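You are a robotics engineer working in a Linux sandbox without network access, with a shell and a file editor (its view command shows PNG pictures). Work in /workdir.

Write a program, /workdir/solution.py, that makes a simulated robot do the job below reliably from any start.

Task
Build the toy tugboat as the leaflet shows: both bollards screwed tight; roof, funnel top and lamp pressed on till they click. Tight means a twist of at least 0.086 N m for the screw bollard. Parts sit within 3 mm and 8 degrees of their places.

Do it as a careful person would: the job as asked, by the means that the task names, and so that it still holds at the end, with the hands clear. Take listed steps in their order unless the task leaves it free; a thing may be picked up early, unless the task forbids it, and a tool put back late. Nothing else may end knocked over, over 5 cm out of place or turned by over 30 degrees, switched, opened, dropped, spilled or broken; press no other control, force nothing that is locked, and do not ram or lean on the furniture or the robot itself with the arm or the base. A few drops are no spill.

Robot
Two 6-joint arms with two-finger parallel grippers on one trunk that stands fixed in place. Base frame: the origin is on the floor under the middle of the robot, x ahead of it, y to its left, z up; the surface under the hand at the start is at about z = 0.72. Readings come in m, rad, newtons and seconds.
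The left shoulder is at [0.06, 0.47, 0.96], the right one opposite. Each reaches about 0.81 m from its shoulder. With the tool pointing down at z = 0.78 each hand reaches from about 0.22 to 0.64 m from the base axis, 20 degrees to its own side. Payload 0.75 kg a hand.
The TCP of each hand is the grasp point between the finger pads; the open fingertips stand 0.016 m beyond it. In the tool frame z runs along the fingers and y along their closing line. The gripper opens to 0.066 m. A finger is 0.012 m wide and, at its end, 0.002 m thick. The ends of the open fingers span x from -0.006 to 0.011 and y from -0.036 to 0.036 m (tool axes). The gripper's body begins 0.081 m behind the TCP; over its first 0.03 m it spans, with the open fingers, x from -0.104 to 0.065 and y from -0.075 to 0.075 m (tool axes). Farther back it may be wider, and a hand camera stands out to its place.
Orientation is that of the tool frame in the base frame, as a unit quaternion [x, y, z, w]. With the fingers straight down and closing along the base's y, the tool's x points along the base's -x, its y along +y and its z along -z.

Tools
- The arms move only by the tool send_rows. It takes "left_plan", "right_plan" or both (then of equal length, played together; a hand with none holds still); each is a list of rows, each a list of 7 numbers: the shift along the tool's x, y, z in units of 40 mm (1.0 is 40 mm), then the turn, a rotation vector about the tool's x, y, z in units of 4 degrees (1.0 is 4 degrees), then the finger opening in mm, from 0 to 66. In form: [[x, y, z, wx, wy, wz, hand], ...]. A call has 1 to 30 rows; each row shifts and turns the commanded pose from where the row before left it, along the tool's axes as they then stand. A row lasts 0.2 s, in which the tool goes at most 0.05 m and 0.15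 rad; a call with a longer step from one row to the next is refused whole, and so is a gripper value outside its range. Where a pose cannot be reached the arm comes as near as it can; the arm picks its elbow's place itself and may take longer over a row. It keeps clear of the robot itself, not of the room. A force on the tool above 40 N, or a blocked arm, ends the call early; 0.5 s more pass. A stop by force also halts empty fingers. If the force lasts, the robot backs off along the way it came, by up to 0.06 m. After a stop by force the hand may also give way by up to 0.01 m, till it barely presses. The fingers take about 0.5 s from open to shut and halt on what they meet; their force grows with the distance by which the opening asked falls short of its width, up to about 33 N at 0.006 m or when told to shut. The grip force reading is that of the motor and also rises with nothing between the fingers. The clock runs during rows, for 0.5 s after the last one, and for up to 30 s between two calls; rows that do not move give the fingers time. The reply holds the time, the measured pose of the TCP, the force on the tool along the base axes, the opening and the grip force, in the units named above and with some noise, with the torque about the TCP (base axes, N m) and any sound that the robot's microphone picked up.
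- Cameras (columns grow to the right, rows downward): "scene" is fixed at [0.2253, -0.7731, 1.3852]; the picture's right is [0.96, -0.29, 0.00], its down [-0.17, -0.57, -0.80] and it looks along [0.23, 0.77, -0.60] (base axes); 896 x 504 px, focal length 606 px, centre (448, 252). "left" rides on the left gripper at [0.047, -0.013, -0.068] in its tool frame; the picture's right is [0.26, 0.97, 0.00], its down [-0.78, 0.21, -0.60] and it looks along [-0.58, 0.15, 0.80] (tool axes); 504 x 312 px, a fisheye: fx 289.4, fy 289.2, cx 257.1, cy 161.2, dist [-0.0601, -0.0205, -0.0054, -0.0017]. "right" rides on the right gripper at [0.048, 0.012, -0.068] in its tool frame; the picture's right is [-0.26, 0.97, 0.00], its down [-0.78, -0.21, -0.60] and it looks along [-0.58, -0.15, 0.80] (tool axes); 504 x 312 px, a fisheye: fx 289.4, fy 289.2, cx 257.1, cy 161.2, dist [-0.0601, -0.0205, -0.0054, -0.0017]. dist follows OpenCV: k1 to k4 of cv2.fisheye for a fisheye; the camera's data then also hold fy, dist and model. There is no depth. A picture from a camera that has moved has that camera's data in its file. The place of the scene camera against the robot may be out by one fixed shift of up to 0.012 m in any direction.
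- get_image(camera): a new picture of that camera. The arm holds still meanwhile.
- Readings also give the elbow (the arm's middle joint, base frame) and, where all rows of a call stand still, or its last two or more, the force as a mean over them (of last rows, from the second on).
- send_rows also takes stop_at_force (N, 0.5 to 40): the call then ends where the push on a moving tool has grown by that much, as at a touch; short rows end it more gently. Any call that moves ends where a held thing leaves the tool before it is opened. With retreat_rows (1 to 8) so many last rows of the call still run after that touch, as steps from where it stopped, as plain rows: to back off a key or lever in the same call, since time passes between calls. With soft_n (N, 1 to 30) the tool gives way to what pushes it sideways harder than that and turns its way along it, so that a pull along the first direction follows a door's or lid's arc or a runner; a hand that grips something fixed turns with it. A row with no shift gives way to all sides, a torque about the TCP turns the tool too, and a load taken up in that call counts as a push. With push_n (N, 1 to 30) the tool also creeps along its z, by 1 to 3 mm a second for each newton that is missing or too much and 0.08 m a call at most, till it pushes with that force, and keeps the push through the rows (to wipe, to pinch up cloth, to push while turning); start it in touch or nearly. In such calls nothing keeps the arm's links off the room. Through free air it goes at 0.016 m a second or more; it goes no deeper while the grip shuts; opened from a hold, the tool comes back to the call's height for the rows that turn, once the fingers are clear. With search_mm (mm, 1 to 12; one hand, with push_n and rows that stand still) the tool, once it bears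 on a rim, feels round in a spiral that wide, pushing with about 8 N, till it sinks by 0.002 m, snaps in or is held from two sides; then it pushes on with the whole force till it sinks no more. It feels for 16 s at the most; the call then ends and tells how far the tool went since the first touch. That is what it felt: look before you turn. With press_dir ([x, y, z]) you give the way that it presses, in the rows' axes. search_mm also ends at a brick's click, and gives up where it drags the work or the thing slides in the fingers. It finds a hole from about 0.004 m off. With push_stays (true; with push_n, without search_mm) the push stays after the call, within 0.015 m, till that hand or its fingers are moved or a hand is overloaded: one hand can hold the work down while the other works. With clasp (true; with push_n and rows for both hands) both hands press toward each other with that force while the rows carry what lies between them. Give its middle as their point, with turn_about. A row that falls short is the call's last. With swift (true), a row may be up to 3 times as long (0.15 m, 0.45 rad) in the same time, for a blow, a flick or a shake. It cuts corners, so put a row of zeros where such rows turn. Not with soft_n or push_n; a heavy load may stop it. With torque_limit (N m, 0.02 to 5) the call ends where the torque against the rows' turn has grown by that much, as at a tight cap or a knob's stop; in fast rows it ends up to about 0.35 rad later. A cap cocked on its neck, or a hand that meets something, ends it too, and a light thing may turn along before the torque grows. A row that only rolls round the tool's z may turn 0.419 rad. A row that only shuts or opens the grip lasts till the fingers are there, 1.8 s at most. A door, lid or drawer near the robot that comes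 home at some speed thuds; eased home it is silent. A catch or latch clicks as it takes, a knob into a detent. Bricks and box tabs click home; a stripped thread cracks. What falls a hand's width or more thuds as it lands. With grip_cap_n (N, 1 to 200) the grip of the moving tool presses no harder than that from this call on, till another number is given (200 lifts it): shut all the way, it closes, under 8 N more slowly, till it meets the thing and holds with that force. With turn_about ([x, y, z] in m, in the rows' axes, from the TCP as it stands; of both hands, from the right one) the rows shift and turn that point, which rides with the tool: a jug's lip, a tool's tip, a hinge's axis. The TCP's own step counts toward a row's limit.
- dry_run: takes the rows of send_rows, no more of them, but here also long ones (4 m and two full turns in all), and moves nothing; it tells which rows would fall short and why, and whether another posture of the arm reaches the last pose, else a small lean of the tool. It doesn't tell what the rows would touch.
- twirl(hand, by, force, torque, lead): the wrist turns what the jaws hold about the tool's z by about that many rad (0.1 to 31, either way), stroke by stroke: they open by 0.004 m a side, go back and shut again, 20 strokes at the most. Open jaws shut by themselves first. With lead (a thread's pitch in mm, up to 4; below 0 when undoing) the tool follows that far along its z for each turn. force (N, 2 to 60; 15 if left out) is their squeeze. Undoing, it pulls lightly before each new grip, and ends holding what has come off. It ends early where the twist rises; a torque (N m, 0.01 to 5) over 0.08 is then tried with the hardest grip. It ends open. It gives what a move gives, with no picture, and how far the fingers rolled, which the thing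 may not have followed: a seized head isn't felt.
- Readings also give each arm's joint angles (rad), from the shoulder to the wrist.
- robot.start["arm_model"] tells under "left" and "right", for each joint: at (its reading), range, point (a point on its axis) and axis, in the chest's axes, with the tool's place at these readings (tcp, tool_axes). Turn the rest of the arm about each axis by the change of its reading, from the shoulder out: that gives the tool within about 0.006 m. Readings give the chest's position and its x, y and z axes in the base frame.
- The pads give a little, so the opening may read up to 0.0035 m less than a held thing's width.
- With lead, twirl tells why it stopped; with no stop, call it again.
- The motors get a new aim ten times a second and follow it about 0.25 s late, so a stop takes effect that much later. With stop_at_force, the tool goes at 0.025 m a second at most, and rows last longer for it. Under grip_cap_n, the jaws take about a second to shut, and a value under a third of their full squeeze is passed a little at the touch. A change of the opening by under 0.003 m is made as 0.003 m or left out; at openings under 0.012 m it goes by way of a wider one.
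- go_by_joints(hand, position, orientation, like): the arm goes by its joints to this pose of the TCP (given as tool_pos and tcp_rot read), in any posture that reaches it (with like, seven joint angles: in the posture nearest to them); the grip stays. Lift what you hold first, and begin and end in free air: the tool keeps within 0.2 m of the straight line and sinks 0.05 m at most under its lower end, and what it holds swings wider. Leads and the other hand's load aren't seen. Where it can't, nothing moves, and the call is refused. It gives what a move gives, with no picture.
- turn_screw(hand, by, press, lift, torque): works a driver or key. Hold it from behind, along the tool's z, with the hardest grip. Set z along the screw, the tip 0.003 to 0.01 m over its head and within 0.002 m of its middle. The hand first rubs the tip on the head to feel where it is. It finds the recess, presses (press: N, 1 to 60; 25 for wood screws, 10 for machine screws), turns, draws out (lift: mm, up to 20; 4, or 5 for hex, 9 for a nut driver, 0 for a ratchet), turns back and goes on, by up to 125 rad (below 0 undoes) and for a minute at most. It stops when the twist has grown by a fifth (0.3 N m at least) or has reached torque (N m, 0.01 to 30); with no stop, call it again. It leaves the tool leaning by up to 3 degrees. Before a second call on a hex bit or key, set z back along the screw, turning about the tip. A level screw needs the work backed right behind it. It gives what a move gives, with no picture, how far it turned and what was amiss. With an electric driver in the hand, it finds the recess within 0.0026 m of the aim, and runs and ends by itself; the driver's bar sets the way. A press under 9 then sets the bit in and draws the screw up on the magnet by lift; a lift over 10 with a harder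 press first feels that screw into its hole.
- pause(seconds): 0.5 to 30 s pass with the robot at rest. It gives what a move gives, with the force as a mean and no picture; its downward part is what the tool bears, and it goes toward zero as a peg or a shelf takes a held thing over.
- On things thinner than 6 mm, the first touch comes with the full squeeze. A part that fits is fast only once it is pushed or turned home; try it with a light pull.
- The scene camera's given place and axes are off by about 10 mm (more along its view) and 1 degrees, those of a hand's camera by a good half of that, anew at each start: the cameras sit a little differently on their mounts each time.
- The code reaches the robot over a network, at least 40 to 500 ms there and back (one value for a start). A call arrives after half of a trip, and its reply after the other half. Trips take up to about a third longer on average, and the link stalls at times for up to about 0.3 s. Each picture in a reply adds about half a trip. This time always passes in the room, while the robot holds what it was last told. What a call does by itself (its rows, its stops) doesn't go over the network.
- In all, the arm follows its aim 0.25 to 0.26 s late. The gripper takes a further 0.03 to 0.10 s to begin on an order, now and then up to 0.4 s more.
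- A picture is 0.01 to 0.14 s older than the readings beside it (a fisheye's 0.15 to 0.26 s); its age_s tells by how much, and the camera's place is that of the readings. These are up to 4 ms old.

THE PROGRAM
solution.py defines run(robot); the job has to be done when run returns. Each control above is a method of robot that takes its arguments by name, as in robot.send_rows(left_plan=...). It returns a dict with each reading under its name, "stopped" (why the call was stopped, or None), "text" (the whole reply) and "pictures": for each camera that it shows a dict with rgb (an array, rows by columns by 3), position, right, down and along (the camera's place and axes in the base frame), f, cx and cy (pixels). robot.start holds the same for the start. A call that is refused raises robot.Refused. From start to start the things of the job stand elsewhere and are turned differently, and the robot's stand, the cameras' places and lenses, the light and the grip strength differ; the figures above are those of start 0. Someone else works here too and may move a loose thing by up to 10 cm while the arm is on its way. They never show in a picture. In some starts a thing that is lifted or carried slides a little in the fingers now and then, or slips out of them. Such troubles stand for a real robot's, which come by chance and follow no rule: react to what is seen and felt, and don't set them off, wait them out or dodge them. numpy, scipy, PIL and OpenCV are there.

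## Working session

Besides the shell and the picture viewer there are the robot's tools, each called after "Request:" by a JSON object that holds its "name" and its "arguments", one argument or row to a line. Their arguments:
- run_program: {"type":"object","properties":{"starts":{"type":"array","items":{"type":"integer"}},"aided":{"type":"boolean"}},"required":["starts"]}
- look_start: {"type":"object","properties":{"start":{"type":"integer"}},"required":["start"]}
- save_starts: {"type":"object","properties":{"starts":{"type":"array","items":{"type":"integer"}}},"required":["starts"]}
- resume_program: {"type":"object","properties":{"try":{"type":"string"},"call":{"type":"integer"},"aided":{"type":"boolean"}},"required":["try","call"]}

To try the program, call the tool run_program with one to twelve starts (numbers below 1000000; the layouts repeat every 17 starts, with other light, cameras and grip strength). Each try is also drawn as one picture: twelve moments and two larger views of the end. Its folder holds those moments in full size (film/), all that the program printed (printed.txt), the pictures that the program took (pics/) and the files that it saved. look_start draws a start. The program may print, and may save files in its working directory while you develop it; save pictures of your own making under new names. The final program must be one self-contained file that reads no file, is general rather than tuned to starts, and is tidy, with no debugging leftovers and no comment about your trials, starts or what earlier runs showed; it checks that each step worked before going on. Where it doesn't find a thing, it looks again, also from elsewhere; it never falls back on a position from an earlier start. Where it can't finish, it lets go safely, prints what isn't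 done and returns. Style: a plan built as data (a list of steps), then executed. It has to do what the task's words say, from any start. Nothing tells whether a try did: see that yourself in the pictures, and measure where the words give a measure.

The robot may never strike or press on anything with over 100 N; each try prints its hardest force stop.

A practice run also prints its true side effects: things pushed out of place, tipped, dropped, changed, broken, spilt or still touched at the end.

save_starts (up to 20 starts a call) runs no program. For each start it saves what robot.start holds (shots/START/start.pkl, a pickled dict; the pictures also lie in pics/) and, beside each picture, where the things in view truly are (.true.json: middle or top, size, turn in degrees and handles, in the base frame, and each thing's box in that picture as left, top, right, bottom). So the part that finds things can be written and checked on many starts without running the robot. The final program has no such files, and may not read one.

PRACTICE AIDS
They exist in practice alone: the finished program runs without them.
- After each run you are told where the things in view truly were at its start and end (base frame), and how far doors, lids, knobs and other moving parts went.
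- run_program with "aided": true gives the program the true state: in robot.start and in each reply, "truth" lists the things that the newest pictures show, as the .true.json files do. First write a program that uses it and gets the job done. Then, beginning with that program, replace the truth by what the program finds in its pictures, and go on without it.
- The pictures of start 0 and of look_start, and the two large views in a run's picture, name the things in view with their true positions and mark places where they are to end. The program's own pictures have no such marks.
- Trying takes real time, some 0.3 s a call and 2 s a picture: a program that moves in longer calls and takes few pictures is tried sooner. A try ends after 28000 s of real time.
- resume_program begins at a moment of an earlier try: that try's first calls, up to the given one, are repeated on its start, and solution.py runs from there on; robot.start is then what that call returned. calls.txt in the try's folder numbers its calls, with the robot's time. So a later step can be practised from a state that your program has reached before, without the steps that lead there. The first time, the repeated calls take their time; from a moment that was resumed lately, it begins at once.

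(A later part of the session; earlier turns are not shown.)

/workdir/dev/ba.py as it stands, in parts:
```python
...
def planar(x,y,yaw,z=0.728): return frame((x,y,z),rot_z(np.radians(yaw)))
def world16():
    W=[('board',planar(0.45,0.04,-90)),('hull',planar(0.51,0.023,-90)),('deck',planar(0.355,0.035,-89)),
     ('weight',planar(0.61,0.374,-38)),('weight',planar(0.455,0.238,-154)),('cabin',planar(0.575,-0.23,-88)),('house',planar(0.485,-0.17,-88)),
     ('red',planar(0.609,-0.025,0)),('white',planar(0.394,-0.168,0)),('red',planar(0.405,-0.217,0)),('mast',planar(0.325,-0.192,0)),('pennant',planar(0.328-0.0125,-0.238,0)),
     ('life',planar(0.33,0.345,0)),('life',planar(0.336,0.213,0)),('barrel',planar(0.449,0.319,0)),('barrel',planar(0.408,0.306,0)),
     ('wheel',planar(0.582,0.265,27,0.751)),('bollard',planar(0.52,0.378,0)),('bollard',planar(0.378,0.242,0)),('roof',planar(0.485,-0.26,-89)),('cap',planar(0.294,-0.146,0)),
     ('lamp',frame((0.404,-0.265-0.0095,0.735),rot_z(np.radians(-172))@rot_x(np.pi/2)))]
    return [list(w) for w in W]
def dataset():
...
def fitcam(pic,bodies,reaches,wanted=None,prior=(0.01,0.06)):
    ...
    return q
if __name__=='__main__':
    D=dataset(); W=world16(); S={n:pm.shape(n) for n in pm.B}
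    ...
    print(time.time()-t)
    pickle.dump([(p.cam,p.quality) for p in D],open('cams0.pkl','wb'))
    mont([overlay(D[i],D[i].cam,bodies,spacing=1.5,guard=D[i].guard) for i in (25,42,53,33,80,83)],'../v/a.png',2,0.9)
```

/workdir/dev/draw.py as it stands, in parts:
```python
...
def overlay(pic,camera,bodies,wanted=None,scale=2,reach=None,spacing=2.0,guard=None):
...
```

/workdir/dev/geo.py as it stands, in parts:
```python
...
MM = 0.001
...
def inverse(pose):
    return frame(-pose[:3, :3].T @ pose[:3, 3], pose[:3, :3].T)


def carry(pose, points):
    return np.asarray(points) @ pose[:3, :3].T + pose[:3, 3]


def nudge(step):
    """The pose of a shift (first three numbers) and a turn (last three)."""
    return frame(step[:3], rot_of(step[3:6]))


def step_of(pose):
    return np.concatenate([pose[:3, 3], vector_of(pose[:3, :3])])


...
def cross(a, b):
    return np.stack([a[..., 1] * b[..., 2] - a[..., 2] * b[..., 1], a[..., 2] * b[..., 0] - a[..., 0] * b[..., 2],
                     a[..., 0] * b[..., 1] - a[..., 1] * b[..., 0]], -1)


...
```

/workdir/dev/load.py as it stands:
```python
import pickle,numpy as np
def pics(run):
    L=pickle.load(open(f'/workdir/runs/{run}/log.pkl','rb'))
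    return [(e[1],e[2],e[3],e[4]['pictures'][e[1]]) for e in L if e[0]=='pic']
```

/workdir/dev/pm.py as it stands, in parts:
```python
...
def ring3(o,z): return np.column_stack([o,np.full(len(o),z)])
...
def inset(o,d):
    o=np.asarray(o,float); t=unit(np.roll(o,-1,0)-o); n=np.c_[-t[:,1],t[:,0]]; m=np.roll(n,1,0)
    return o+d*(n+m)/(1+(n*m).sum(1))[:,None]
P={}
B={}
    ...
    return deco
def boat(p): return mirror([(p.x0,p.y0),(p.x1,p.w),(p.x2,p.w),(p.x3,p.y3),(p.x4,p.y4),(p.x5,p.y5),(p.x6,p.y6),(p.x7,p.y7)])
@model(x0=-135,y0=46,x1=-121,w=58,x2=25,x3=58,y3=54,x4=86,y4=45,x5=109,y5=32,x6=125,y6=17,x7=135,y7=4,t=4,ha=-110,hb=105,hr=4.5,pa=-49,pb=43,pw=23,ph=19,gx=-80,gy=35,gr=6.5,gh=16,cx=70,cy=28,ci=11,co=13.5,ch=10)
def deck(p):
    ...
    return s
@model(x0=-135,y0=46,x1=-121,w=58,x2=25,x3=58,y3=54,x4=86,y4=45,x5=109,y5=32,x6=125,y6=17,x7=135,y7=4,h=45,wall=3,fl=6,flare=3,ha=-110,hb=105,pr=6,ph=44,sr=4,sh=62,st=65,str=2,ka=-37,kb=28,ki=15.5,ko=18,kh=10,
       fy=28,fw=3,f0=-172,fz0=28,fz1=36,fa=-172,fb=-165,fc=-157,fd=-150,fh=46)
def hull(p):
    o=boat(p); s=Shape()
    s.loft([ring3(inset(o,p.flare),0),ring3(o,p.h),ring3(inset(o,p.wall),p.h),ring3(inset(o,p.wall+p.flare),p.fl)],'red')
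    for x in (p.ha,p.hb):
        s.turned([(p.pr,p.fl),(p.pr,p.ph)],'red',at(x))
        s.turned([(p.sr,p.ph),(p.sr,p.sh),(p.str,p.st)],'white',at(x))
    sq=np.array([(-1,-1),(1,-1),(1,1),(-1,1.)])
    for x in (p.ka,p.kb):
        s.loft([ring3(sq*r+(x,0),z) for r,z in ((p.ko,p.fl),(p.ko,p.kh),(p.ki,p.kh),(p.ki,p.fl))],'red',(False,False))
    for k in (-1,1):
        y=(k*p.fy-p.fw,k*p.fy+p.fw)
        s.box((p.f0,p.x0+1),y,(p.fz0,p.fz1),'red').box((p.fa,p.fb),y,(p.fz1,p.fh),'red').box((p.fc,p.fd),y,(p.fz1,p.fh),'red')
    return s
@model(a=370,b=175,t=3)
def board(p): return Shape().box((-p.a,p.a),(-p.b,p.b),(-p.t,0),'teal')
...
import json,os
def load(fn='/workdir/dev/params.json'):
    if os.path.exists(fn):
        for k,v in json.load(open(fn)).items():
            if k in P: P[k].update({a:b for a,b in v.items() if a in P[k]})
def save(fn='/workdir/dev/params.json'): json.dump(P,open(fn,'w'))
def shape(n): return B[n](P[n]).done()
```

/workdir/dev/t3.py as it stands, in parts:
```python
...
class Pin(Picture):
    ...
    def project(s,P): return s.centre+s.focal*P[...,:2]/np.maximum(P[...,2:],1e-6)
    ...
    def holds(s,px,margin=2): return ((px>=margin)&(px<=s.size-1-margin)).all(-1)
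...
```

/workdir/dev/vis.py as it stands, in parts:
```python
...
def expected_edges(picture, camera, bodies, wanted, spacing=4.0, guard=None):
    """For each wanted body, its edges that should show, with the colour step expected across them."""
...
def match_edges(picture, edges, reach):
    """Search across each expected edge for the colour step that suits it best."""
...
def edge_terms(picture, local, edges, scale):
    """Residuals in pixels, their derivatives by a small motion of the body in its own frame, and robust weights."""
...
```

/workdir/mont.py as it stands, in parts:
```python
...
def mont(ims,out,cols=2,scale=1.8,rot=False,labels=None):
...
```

View /workdir/v/a.png

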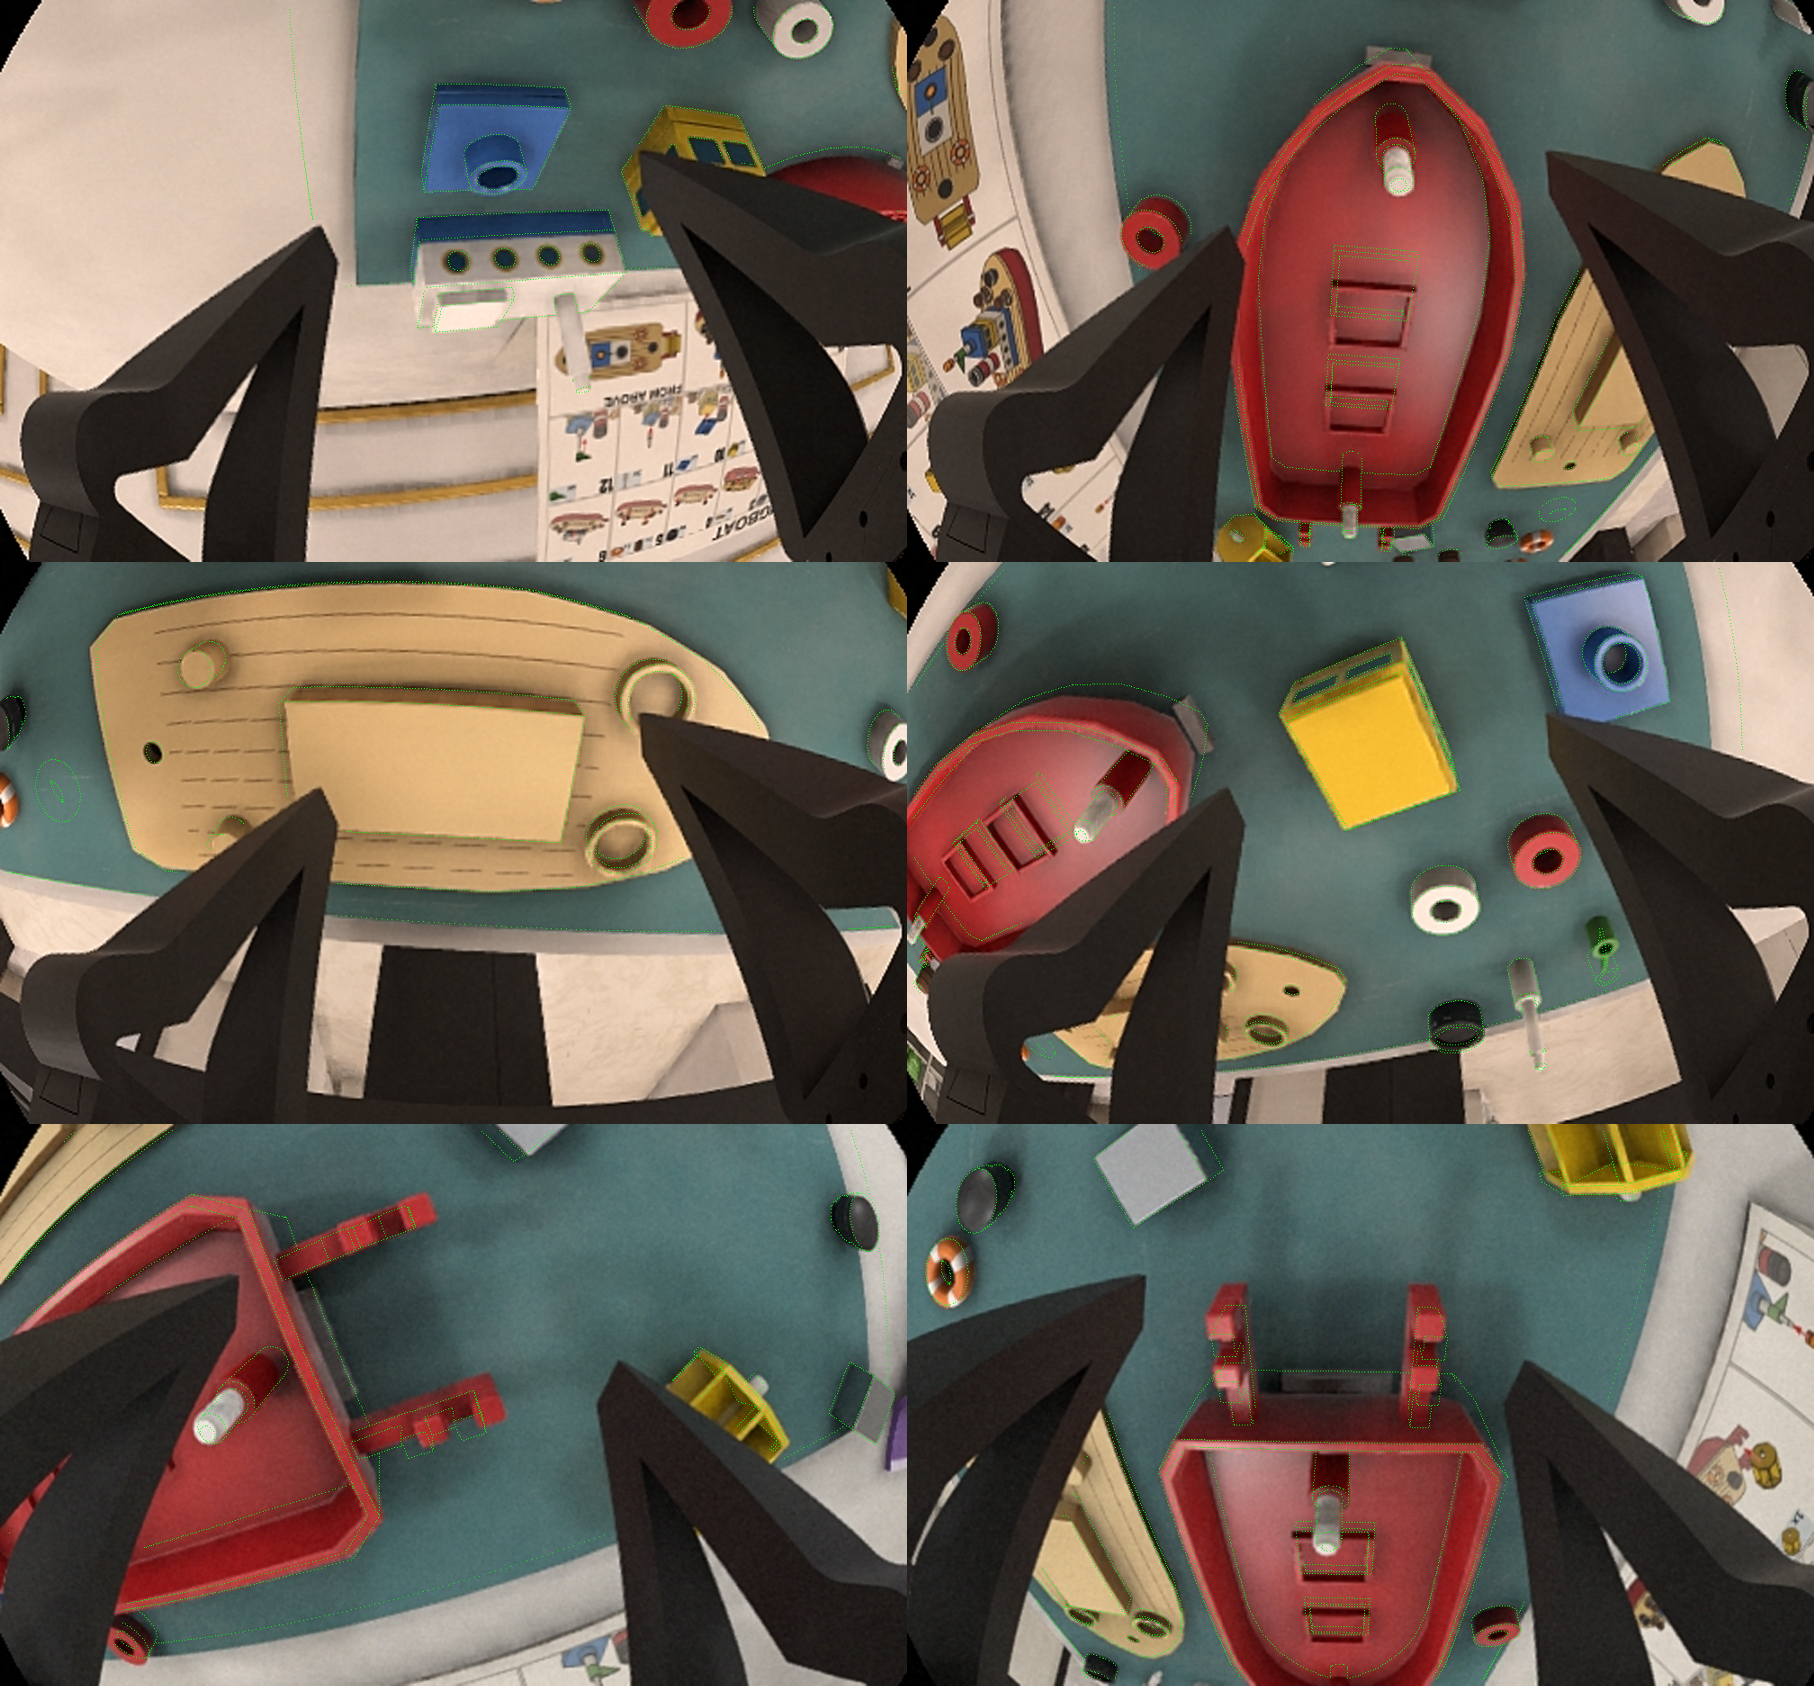

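```bash
cd /workdir/dev; python3 - <<'EOF'
s=open('pm.py').read()
s=s.replace("wall=3,fl=6,flare=3,","wall=3,fl=18,flare=2,bx=0.9,by=0.85,").replace("ka=-37,kb=28,ki=15.5,ko=18,kh=10","ka=-42.5,kb=20,ki=15.5,ko=18,kh=22")
s=s.replace("f0=-172,fz0=28,fz1=36,fa=-172,fb=-165,fc=-157,fd=-150,fh=46","f0=-178,fz0=28,fz1=38,fb=-171,fc=-161,fd=-154,fh=48")
s=s.replace("ring3(inset(o,p.flare),0)","ring3(o*(p.bx,p.by),0)").replace("(p.fa,p.fb)","(p.f0,p.fb)").replace("(p.f0,p.x0+1)","(p.f0,p.x0+5)")
s=s.replace("a=370,b=175","a=340,b=170")
open('pm.py','w').write(s)
EOF
cat > ba2.py <<'EOF'
from ba import *
import sys
def freedom(n,T):
    """local twist basis (6,k)"""
    Rt=T[:3,:3].T; cols=[np.r_[Rt[:,0],0,0,0],np.r_[Rt[:,1],0,0,0]]
    if n in('board','hull','deck','weight','cabin','house','pennant','wheel','roof','lamp'): cols.append(np.r_[0,0,0,Rt[:,2]])
    if n=='wheel': cols+= [np.r_[0,0,0,0,1,0],np.r_[Rt[:,2],0,0,0]]
    if n=='lamp': cols+=[np.r_[Rt[:,2],0,0,0]]
    return np.array(cols,float).T
def bundle(D,W,W0,reaches,fixed=(),verbose=True,only=None):
  for reach in reaches:
    S={n:pm.shape(n) for n in pm.B}
    dV={}; idx={}; N=6*len(D)
    bidx=[]
    for n,T in W: k=freedom(n,T).shape[1]; bidx.append(np.arange(N,N+k)); N+=k
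    for n in pm.B:
        ks=[k for k in pm.P[n] if (n,k) not in fixed and n not in fixed]
        d=[]
        for k in ks:
            p=pm.D(pm.P[n]); p[k]+=0.01; d.append((np.array(pm.B[n](p).vertices)*MM-S[n].vertices)/0.01)
        dV[n]=(ks,np.array(d).reshape(len(ks),len(S[n].vertices),3)); idx[n]=np.arange(N,N+len(ks)); N+=len(ks)
    bodies=[(S[n],T) for n,T in W]
    H=np.zeros((N,N)); g=np.zeros(N); stat={}
    for i,pic in enumerate(D):
        want=[j for j in range(len(W)) if not(pic.hand=='right' and j==13)]
        tot=[0,1e-9]
        for e in expected_edges(pic,pic.cam,bodies,want,3,pic.guard):
            if len(e.depth)==0: continue
            match_edges(pic,e,reach); n,T=W[e.body]
            local=inverse(pic.cam)@T
            m,J,w=edge_terms(pic,local,e,max(0.6,reach*0.35))
            gc=J[:,:3]@local[:3,:3].T
            Jc=-np.hstack([gc,cross(carry(local,e.points),gc)])
            ed=S[n].edges[e.edge]; dP=dV[n][1][:,ed[:,0]]*(1-e.fraction)[:,None]+dV[n][1][:,ed[:,1]]*e.fraction[:,None]
            Jall=np.hstack([Jc,J@freedom(n,T),np.einsum('kni,ni->nk',dP,J[:,:3])])
            ii=np.r_[6*i:6*i+6,bidx[e.body],idx[n]]
            H[np.ix_(ii,ii)]+=Jall.T@(Jall*w[:,None]); g[ii]+=Jall.T@(w*m)
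            s=stat.setdefault(n,[0,0,[]]); good=((np.abs(m)<0.7)&(e.weight>0)).sum(); s[0]+=good; s[1]+=len(m); s[2]+=list(np.abs(m[e.weight>0])); tot[0]+=good; tot[1]+=len(m)
        pic.quality=tot[0]/tot[1]
        H[6*i:6*i+6,6*i:6*i+6]+=np.diag([1e5]*3+[3e3]*3)
    for j,(n,T) in enumerate(W):
        k=len(bidx[j]); H[bidx[j],bidx[j]]+=1e5
        if n in('deck','weight','cabin','house','red','white','mast','barrel','wheel','roof','cap','bollard'):
            H[bidx[j][:2],bidx[j][:2]]+=3e7; g[bidx[j][:2]]+=3e7*(T[:2,3]-W0[j][1][:2,3])
    for n in idx: H[idx[n],idx[n]]+=3.0*np.array([1e4 if k in('bx','by') else 1 for k in dV[n][0]])
    x=-np.linalg.solve(H,g)*1.3
    for i,pic in enumerate(D): pic.cam=pic.cam@nudge(x[6*i:6*i+6])
    for j,w in enumerate(W): w[1]=w[1]@nudge(freedom(*w)@x[bidx[j]])
    for n in idx:
        for k,v in zip(dV[n][0],x[idx[n]]): pm.P[n][k]+=float(v)
    if verbose: print(reach,' '.join(f'{n}:{s[0]/s[1]:.2f}/{np.median(s[2]):.2f}' for n,s in stat.items()),flush=True)
def state():
    D=dataset(); del D[54]; pm.load()
    cams,W=pickle.load(open('state.pkl','rb'))
    for p,c in zip(D,cams): p.cam=c
    return D,W
def store(D,W): pickle.dump(([p.cam for p in D],W),open('state.pkl','wb')); pm.save()
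def show():
    for n,p in pm.P.items(): print(n,' '.join(f'{k}={v:.2f}' for k,v in p.items()))
if __name__=='__main__':
    D=dataset(); W=world16()
    for p,(c,q) in zip(D,pickle.load(open('cams0.pkl','rb'))): p.cam=c
    del D[54]
    bundle(D,W,world16(),(12,12,8,8,6,6,4,4))
    S={n:pm.shape(n) for n in pm.B}; bodies=[(S[n],T) for n,T in W]
    for p in D:
        if p.quality<0.4:
            c=p.cam; near=[o for o in D if o.hand==p.hand and o.quality>0.5]
            p.cam=p.given@nudge(np.median([step_of(inverse(o.given)@o.cam) for o in near],0)); q=fitcam(p,bodies,(16,12,8,5,3)); print(p.tag,round(p.quality,2),round(q,2))
    bundle(D,W,world16(),(4,3,3,2,2,2))
    store(D,W); show()
EOF
time python3 ba2.py
```

```text
12 board:0.01/7.07 deck:0.38/1.04 cabin:0.45/0.82 house:0.59/0.54 red:0.73/0.40 mast:0.49/0.70 pennant:0.09/5.61 roof:0.75/0.34 cap:0.38/1.06 lamp:0.15/2.59 hull:0.23/1.78 weight:0.34/0.81 white:0.73/0.39 barrel:0.41/0.91 wheel:0.30/1.52 bollard:0.40/0.94 life:0.21/2.07
12 board:0.29/1.22 hull:0.44/0.80 deck:0.62/0.52 cabin:0.66/0.43 house:0.61/0.51 red:0.82/0.34 mast:0.69/0.39 pennant:0.13/3.57 roof:0.77/0.32 cap:0.48/0.74 lamp:0.31/1.08 weight:0.47/0.46 white:0.74/0.33 barrel:0.53/0.65 wheel:0.56/0.56 bollard:0.72/0.41 life:0.46/0.65
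8 board:0.63/0.50 hull:0.55/0.56 deck:0.64/0.50 cabin:0.72/0.33 house:0.64/0.45 red:0.85/0.27 mast:0.71/0.36 pennant:0.17/2.11 roof:0.78/0.29 cap:0.52/0.66 lamp:0.54/0.62 weight:0.49/0.40 white:0.81/0.32 barrel:0.69/0.44 wheel:0.60/0.50 bollard:0.77/0.34 life:0.41/0.75
8 board:0.75/0.38 hull:0.63/0.44 deck:0.68/0.44 cabin:0.77/0.25 house:0.69/0.37 red:0.89/0.23 mast:0.73/0.27 pennant:0.20/1.85 roof:0.81/0.25 cap:0.66/0.48 lamp:0.65/0.49 weight:0.52/0.37 white:0.89/0.21 barrel:0.71/0.41 wheel:0.63/0.43 bollard:0.80/0.29 life:0.44/0.71
6 board:0.82/0.32 hull:0.66/0.39 deck:0.71/0.41 cabin:0.79/0.23 house:0.73/0.32 red:0.89/0.22 mast:0.73/0.27 pennant:0.22/1.51 roof:0.82/0.24 cap:0.71/0.42 lamp:0.71/0.41 weight:0.52/0.32 white:0.92/0.18 barrel:0.73/0.39 wheel:0.65/0.40 bollard:0.80/0.28 life:0.46/0.67
6 board:0.87/0.25 hull:0.67/0.37 deck:0.73/0.35 cabin:0.80/0.22 house:0.74/0.30 red:0.89/0.23 mast:0.72/0.27 pennant:0.25/1.49 roof:0.83/0.23 cap:0.72/0.37 lamp:0.74/0.38 weight:0.53/0.31 white:0.92/0.17 barrel:0.76/0.34 wheel:0.66/0.38 bollard:0.81/0.26 life:0.49/0.62
4 board:0.88/0.24 hull:0.69/0.35 deck:0.75/0.31 cabin:0.81/0.21 house:0.75/0.30 red:0.89/0.23 mast:0.73/0.26 pennant:0.26/1.15 roof:0.83/0.23 cap:0.75/0.36 lamp:0.79/0.34 weight:0.53/0.29 white:0.94/0.17 barrel:0.77/0.33 wheel:0.68/0.35 bollard:0.86/0.23 life:0.50/0.58
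4 board:0.89/0.21 hull:0.69/0.34 deck:0.76/0.28 cabin:0.81/0.21 house:0.75/0.29 red:0.88/0.24 mast:0.73/0.26 pennant:0.26/1.08 roof:0.83/0.22 cap:0.76/0.36 lamp:0.80/0.32 weight:0.53/0.27 white:0.93/0.17 barrel:0.77/0.33 wheel:0.69/0.31 bollard:0.86/0.22 life:0.51/0.56
hullmid 0.23 0.69
4 board:0.90/0.21 hull:0.70/0.33 deck:0.76/0.27 cabin:0.82/0.21 house:0.75/0.29 red:0.88/0.24 mast:0.73/0.26 pennant:0.27/1.08 roof:0.83/0.23 cap:0.76/0.36 lamp:0.83/0.30 weight:0.54/0.27 white:0.93/0.17 barrel:0.77/0.34 wheel:0.70/0.30 bollard:0.86/0.23 life:0.52/0.54
3 board:0.90/0.20 hull:0.71/0.32 deck:0.77/0.26 cabin:0.82/0.20 house:0.76/0.28 red:0.88/0.24 mast:0.73/0.25 pennant:0.27/0.95 roof:0.83/0.22 cap:0.77/0.35 lamp:0.87/0.28 weight:0.54/0.26 white:0.94/0.17 barrel:0.78/0.34 wheel:0.70/0.28 bollard:0.86/0.22 life:0.53/0.53
3 board:0.90/0.19 hull:0.71/0.31 deck:0.77/0.25 cabin:0.82/0.20 house:0.75/0.28 red:0.88/0.24 mast:0.74/0.25 pennant:0.28/0.96 roof:0.84/0.22 cap:0.77/0.35 lamp:0.88/0.27 weight:0.53/0.25 white:0.94/0.17 barrel:0.77/0.33 wheel:0.71/0.27 bollard:0.86/0.22 life:0.53/0.50
2 board:0.90/0.19 hull:0.71/0.30 deck:0.77/0.23 cabin:0.83/0.19 house:0.76/0.27 red:0.88/0.24 mast:0.75/0.23 pennant:0.28/0.77 roof:0.84/0.22 cap:0.78/0.34 lamp:0.88/0.25 weight:0.53/0.24 white:0.94/0.17 barrel:0.77/0.33 wheel:0.71/0.23 bollard:0.86/0.22 life:0.55/0.43
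2 board:0.89/0.17 hull:0.71/0.29 deck:0.77/0.23 cabin:0.83/0.19 house:0.76/0.26 red:0.88/0.25 mast:0.74/0.22 pennant:0.28/0.75 roof:0.84/0.21 cap:0.77/0.34 lamp:0.88/0.24 weight:0.53/0.23 white:0.94/0.17 barrel:0.76/0.33 wheel:0.71/0.22 bollard:0.86/0.22 life:0.55/0.38
2 board:0.89/0.17 hull:0.71/0.29 deck:0.77/0.23 cabin:0.83/0.19 house:0.77/0.26 red:0.87/0.25 mast:0.74/0.23 pennant:0.28/0.74 roof:0.83/0.21 cap:0.77/0.33 lamp:0.88/0.24 weight:0.53/0.22 white:0.94/0.16 barrel:0.77/0.32 wheel:0.71/0.22 bollard:0.85/0.21 life:0.57/0.33
deck x0=-135.10 y0=48.20 x1=-119.16 w=57.71 x2=27.90 x3=64.80 y3=53.12 x4=95.00 y4=43.06 x5=117.83 y5=27.57 x6=120.51 y6=25.45 x7=135.05 y7=7.00 t=5.94 ha=-108.96 hb=104.99 hr=4.56 pa=-45.00 pb=45.32 pw=23.12 ph=18.60 gx=-75.80 gy=35.14 gr=6.85 gh=17.11 cx=71.08 cy=28.96 ci=10.46 co=13.45 ch=12.41
hull x0=-135.33 y0=48.13 x1=-117.20 w=57.33 x2=26.76 x3=63.05 y3=52.95 x4=93.10 y4=43.13 x5=114.87 y5=28.70 x6=118.49 y6=26.09 x7=133.53 y7=7.40 h=43.47 wall=4.24 fl=18.25 flare=2.89 bx=0.89 by=0.78 ha=-109.55 hb=104.00 pr=6.93 ph=43.94 sr=4.01 sh=62.04 st=63.99 str=3.01 ka=-45.62 kb=19.25 ki=14.81 ko=17.67 kh=22.71 fy=27.56 fw=3.88 f0=-177.49 fz0=22.08 fz1=32.18 fb=-169.91 fc=-161.37 fd=-153.91 fh=42.41
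board a=349.29 b=179.20 t=7.47
weight a=13.84 h=19.39
red i=6.50 o=14.77 h=13.62
white i=6.52 o=14.88 h=13.53
barrel r=9.71 h=27.73 a=0.59 b=9.81 c=17.45 d=19.84
life R=12.00 r=4.34 z=7.49
bollard r0=8.42 z0=7.53 r1=12.51 z1=7.58 r2=12.56 z2=18.00
cabin a=49.85 b=27.83 z1=14.39 h=35.37 px=-26.14 pr=5.75 ph=77.64 tr=4.51 th=86.83 qa=10.84 qb=43.11 qw=19.08 qh=42.50 wz=24.87 wr=5.86 w0=-33.90 wd=22.59
house a=20.97 b=23.91 h=29.92 ta=18.42 tb=21.35 th=35.45 z0=15.91 z1=28.00 a0=1.68 a1=16.83 b0=1.94 b1=19.23
roof a=22.80 b=25.75 h=10.61 x=0.01 i=7.31 o=10.59 t=22.30
cap r=15.77 h=16.65 i=12.48 d=12.44
mast r0=7.01 z0=26.09 r1=3.64 z1=57.26 r2=2.26 z2=66.71
pennant i=-1.04 o=0.66 h=12.82 tip=31.39 w=1.06 z0=3.73 z1=13.97 zt=14.07
lamp r=7.03 h=8.80 R=7.29 c=13.12 top=20.45 i=3.00
wheel r=23.11 w=22.58 t=3.18 ar=3.50 al=32.81 bt=1.03 br=24.51
real	0m44.453s
user	1m26.118s
sys	0m0.414s
```

```bash
cd /workdir/dev; python3 - <<'EOF'
import json
s=open('pm.py').read()
s=s.replace("(p.x5,p.y5),(p.x6,p.y6),","(p.x5,p.y5),").replace("x6=125,y6=17,","")
open('pm.py','w').write(s)
P=json.load(open('params.json'))
del P['pennant']; P['barrel'].update(a=7,b=9.5,c=18,d=20.5); P['life'].update(R=11.5,r=4.5,z=5.5)
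for n in('deck','hull'): P[n].update(x5=118,y5=27)
json.dump(P,open('params.json','w'))
EOF
cat > zoom.py <<'EOF'
from ba2 import *
def zooms(D,W,items,out,cols=6,size=310,reach=None,both=True):
    S={n:pm.shape(n) for n in pm.B}; bodies=[(S[n],T) for n,T in W]; ims=[]
    for j,pt,rad,count in items:
        T=W[j][1]; X=carry(T,np.array(pt)*MM); c=[]
        for p in D:
            Xc=carry(inverse(p.cam),X); u=p.project(Xc)
            if Xc[2]>0 and p.holds(u,30) and not p.guard[int(u[1]),int(u[0])]:
                d=np.linalg.norm(Xc); el=(p.cam[2,3]-X[2])/d; c.append((d,el,p,u))
        c.sort(key=lambda a:a[0]); c=[a for a in c if a[0]<c[0][0]*1.6]; c.sort(key=lambda a:a[1])
        for k in np.linspace(0,len(c)-1,count).round().astype(int):
            d,el,p,u=c[k]; w=int(rad*MM/d*289); sc=max(2,int(round(size/2/w)))
            im=overlay(p,p.cam,bodies,[j],sc,reach,2.0,p.guard)
            im=np.pad(im,((w*sc,w*sc),(w*sc,w*sc),(0,0))); x,y=int(u[0])*sc,int(u[1])*sc
            ims.append(cv2.resize(im[y:y+2*w*sc,x:x+2*w*sc][::-1,::-1],(size,size),interpolation=cv2.INTER_AREA))
    mont(ims,out,cols,1)
if __name__=='__main__':
    D,W=state(); W[11][1]=planar(0.328+0.0125,-0.238,180)
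    bundle(D,W,world16(),(5,4,3,2,2)); store(D,W); show()
    zooms(D,W,[(11,(8,0,9),26,3),(12,(0,0,5),20,3),(18,(0,0,10),18,3),(14,(0,0,14),20,2),(21,(0,0,10),14,1),(6,(0,0,18),40,3),(19,(0,0,10),38,3),(10,(0,0,33),38,2),(5,(-26,0,65),30,2),(16,(0,0,0),40,2),(1,(-160,28,35),26,3),(1,(-110,0,52),20,3)],'../v/a.png')
EOF
python3 zoom.py | tail -17
```

```text
deck x0=-135.11 y0=48.20 x1=-119.19 w=57.71 x2=27.97 x3=64.78 y3=53.12 x4=95.04 y4=43.05 x5=120.02 y5=26.05 x7=135.05 y7=7.01 t=5.89 ha=-108.96 hb=104.99 hr=4.56 pa=-45.01 pb=45.32 pw=23.12 ph=18.55 gx=-75.78 gy=35.16 gr=6.87 gh=17.04 cx=71.08 cy=28.97 ci=10.46 co=13.45 ch=12.36
hull x0=-135.31 y0=48.12 x1=-117.06 w=57.33 x2=26.88 x3=63.07 y3=52.95 x4=93.18 y4=43.10 x5=118.14 y5=26.52 x7=133.55 y7=7.41 h=43.42 wall=4.24 fl=18.21 flare=2.93 bx=0.89 by=0.79 ha=-109.53 hb=104.02 pr=6.93 ph=43.90 sr=4.01 sh=61.97 st=63.94 str=3.02 ka=-45.60 kb=19.27 ki=14.81 ko=17.67 kh=22.66 fy=27.56 fw=3.88 f0=-177.47 fz0=22.01 fz1=32.11 fb=-169.87 fc=-161.34 fd=-153.87 fh=42.33
board a=349.23 b=179.16 t=7.56
weight a=13.84 h=19.28
red i=6.49 o=14.77 h=13.60
white i=6.51 o=14.88 h=13.50
barrel r=9.68 h=27.63 a=6.96 b=9.59 c=17.24 d=19.63
life R=11.93 r=4.77 z=6.64
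bollard r0=8.50 z0=7.42 r1=12.51 z1=7.48 r2=12.57 z2=17.89
cabin a=49.85 b=27.83 z1=14.37 h=35.34 px=-26.14 pr=5.76 ph=77.61 tr=4.51 th=86.80 qa=10.84 qb=43.11 qw=19.08 qh=42.48 wz=24.85 wr=5.87 w0=-33.91 wd=22.60
house a=20.98 b=23.91 h=29.90 ta=18.42 tb=21.34 th=35.43 z0=15.91 z1=27.98 a0=1.67 a1=16.84 b0=1.94 b1=19.23
roof a=22.80 b=25.75 h=10.59 x=0.01 i=7.31 o=10.59 t=22.28
cap r=15.75 h=16.62 i=12.49 d=12.39
mast r0=7.01 z0=26.06 r1=3.64 z1=57.22 r2=2.25 z2=66.73
pennant i=4.15 o=6.98 h=17.64 tip=31.72 w=1.02 z0=0.31 z1=18.02 zt=9.23
lamp r=7.08 h=8.74 R=7.27 c=13.14 top=20.38 i=3.00
wheel r=23.12 w=22.58 t=3.18 ar=3.50 al=32.81 bt=1.03 br=24.52
```

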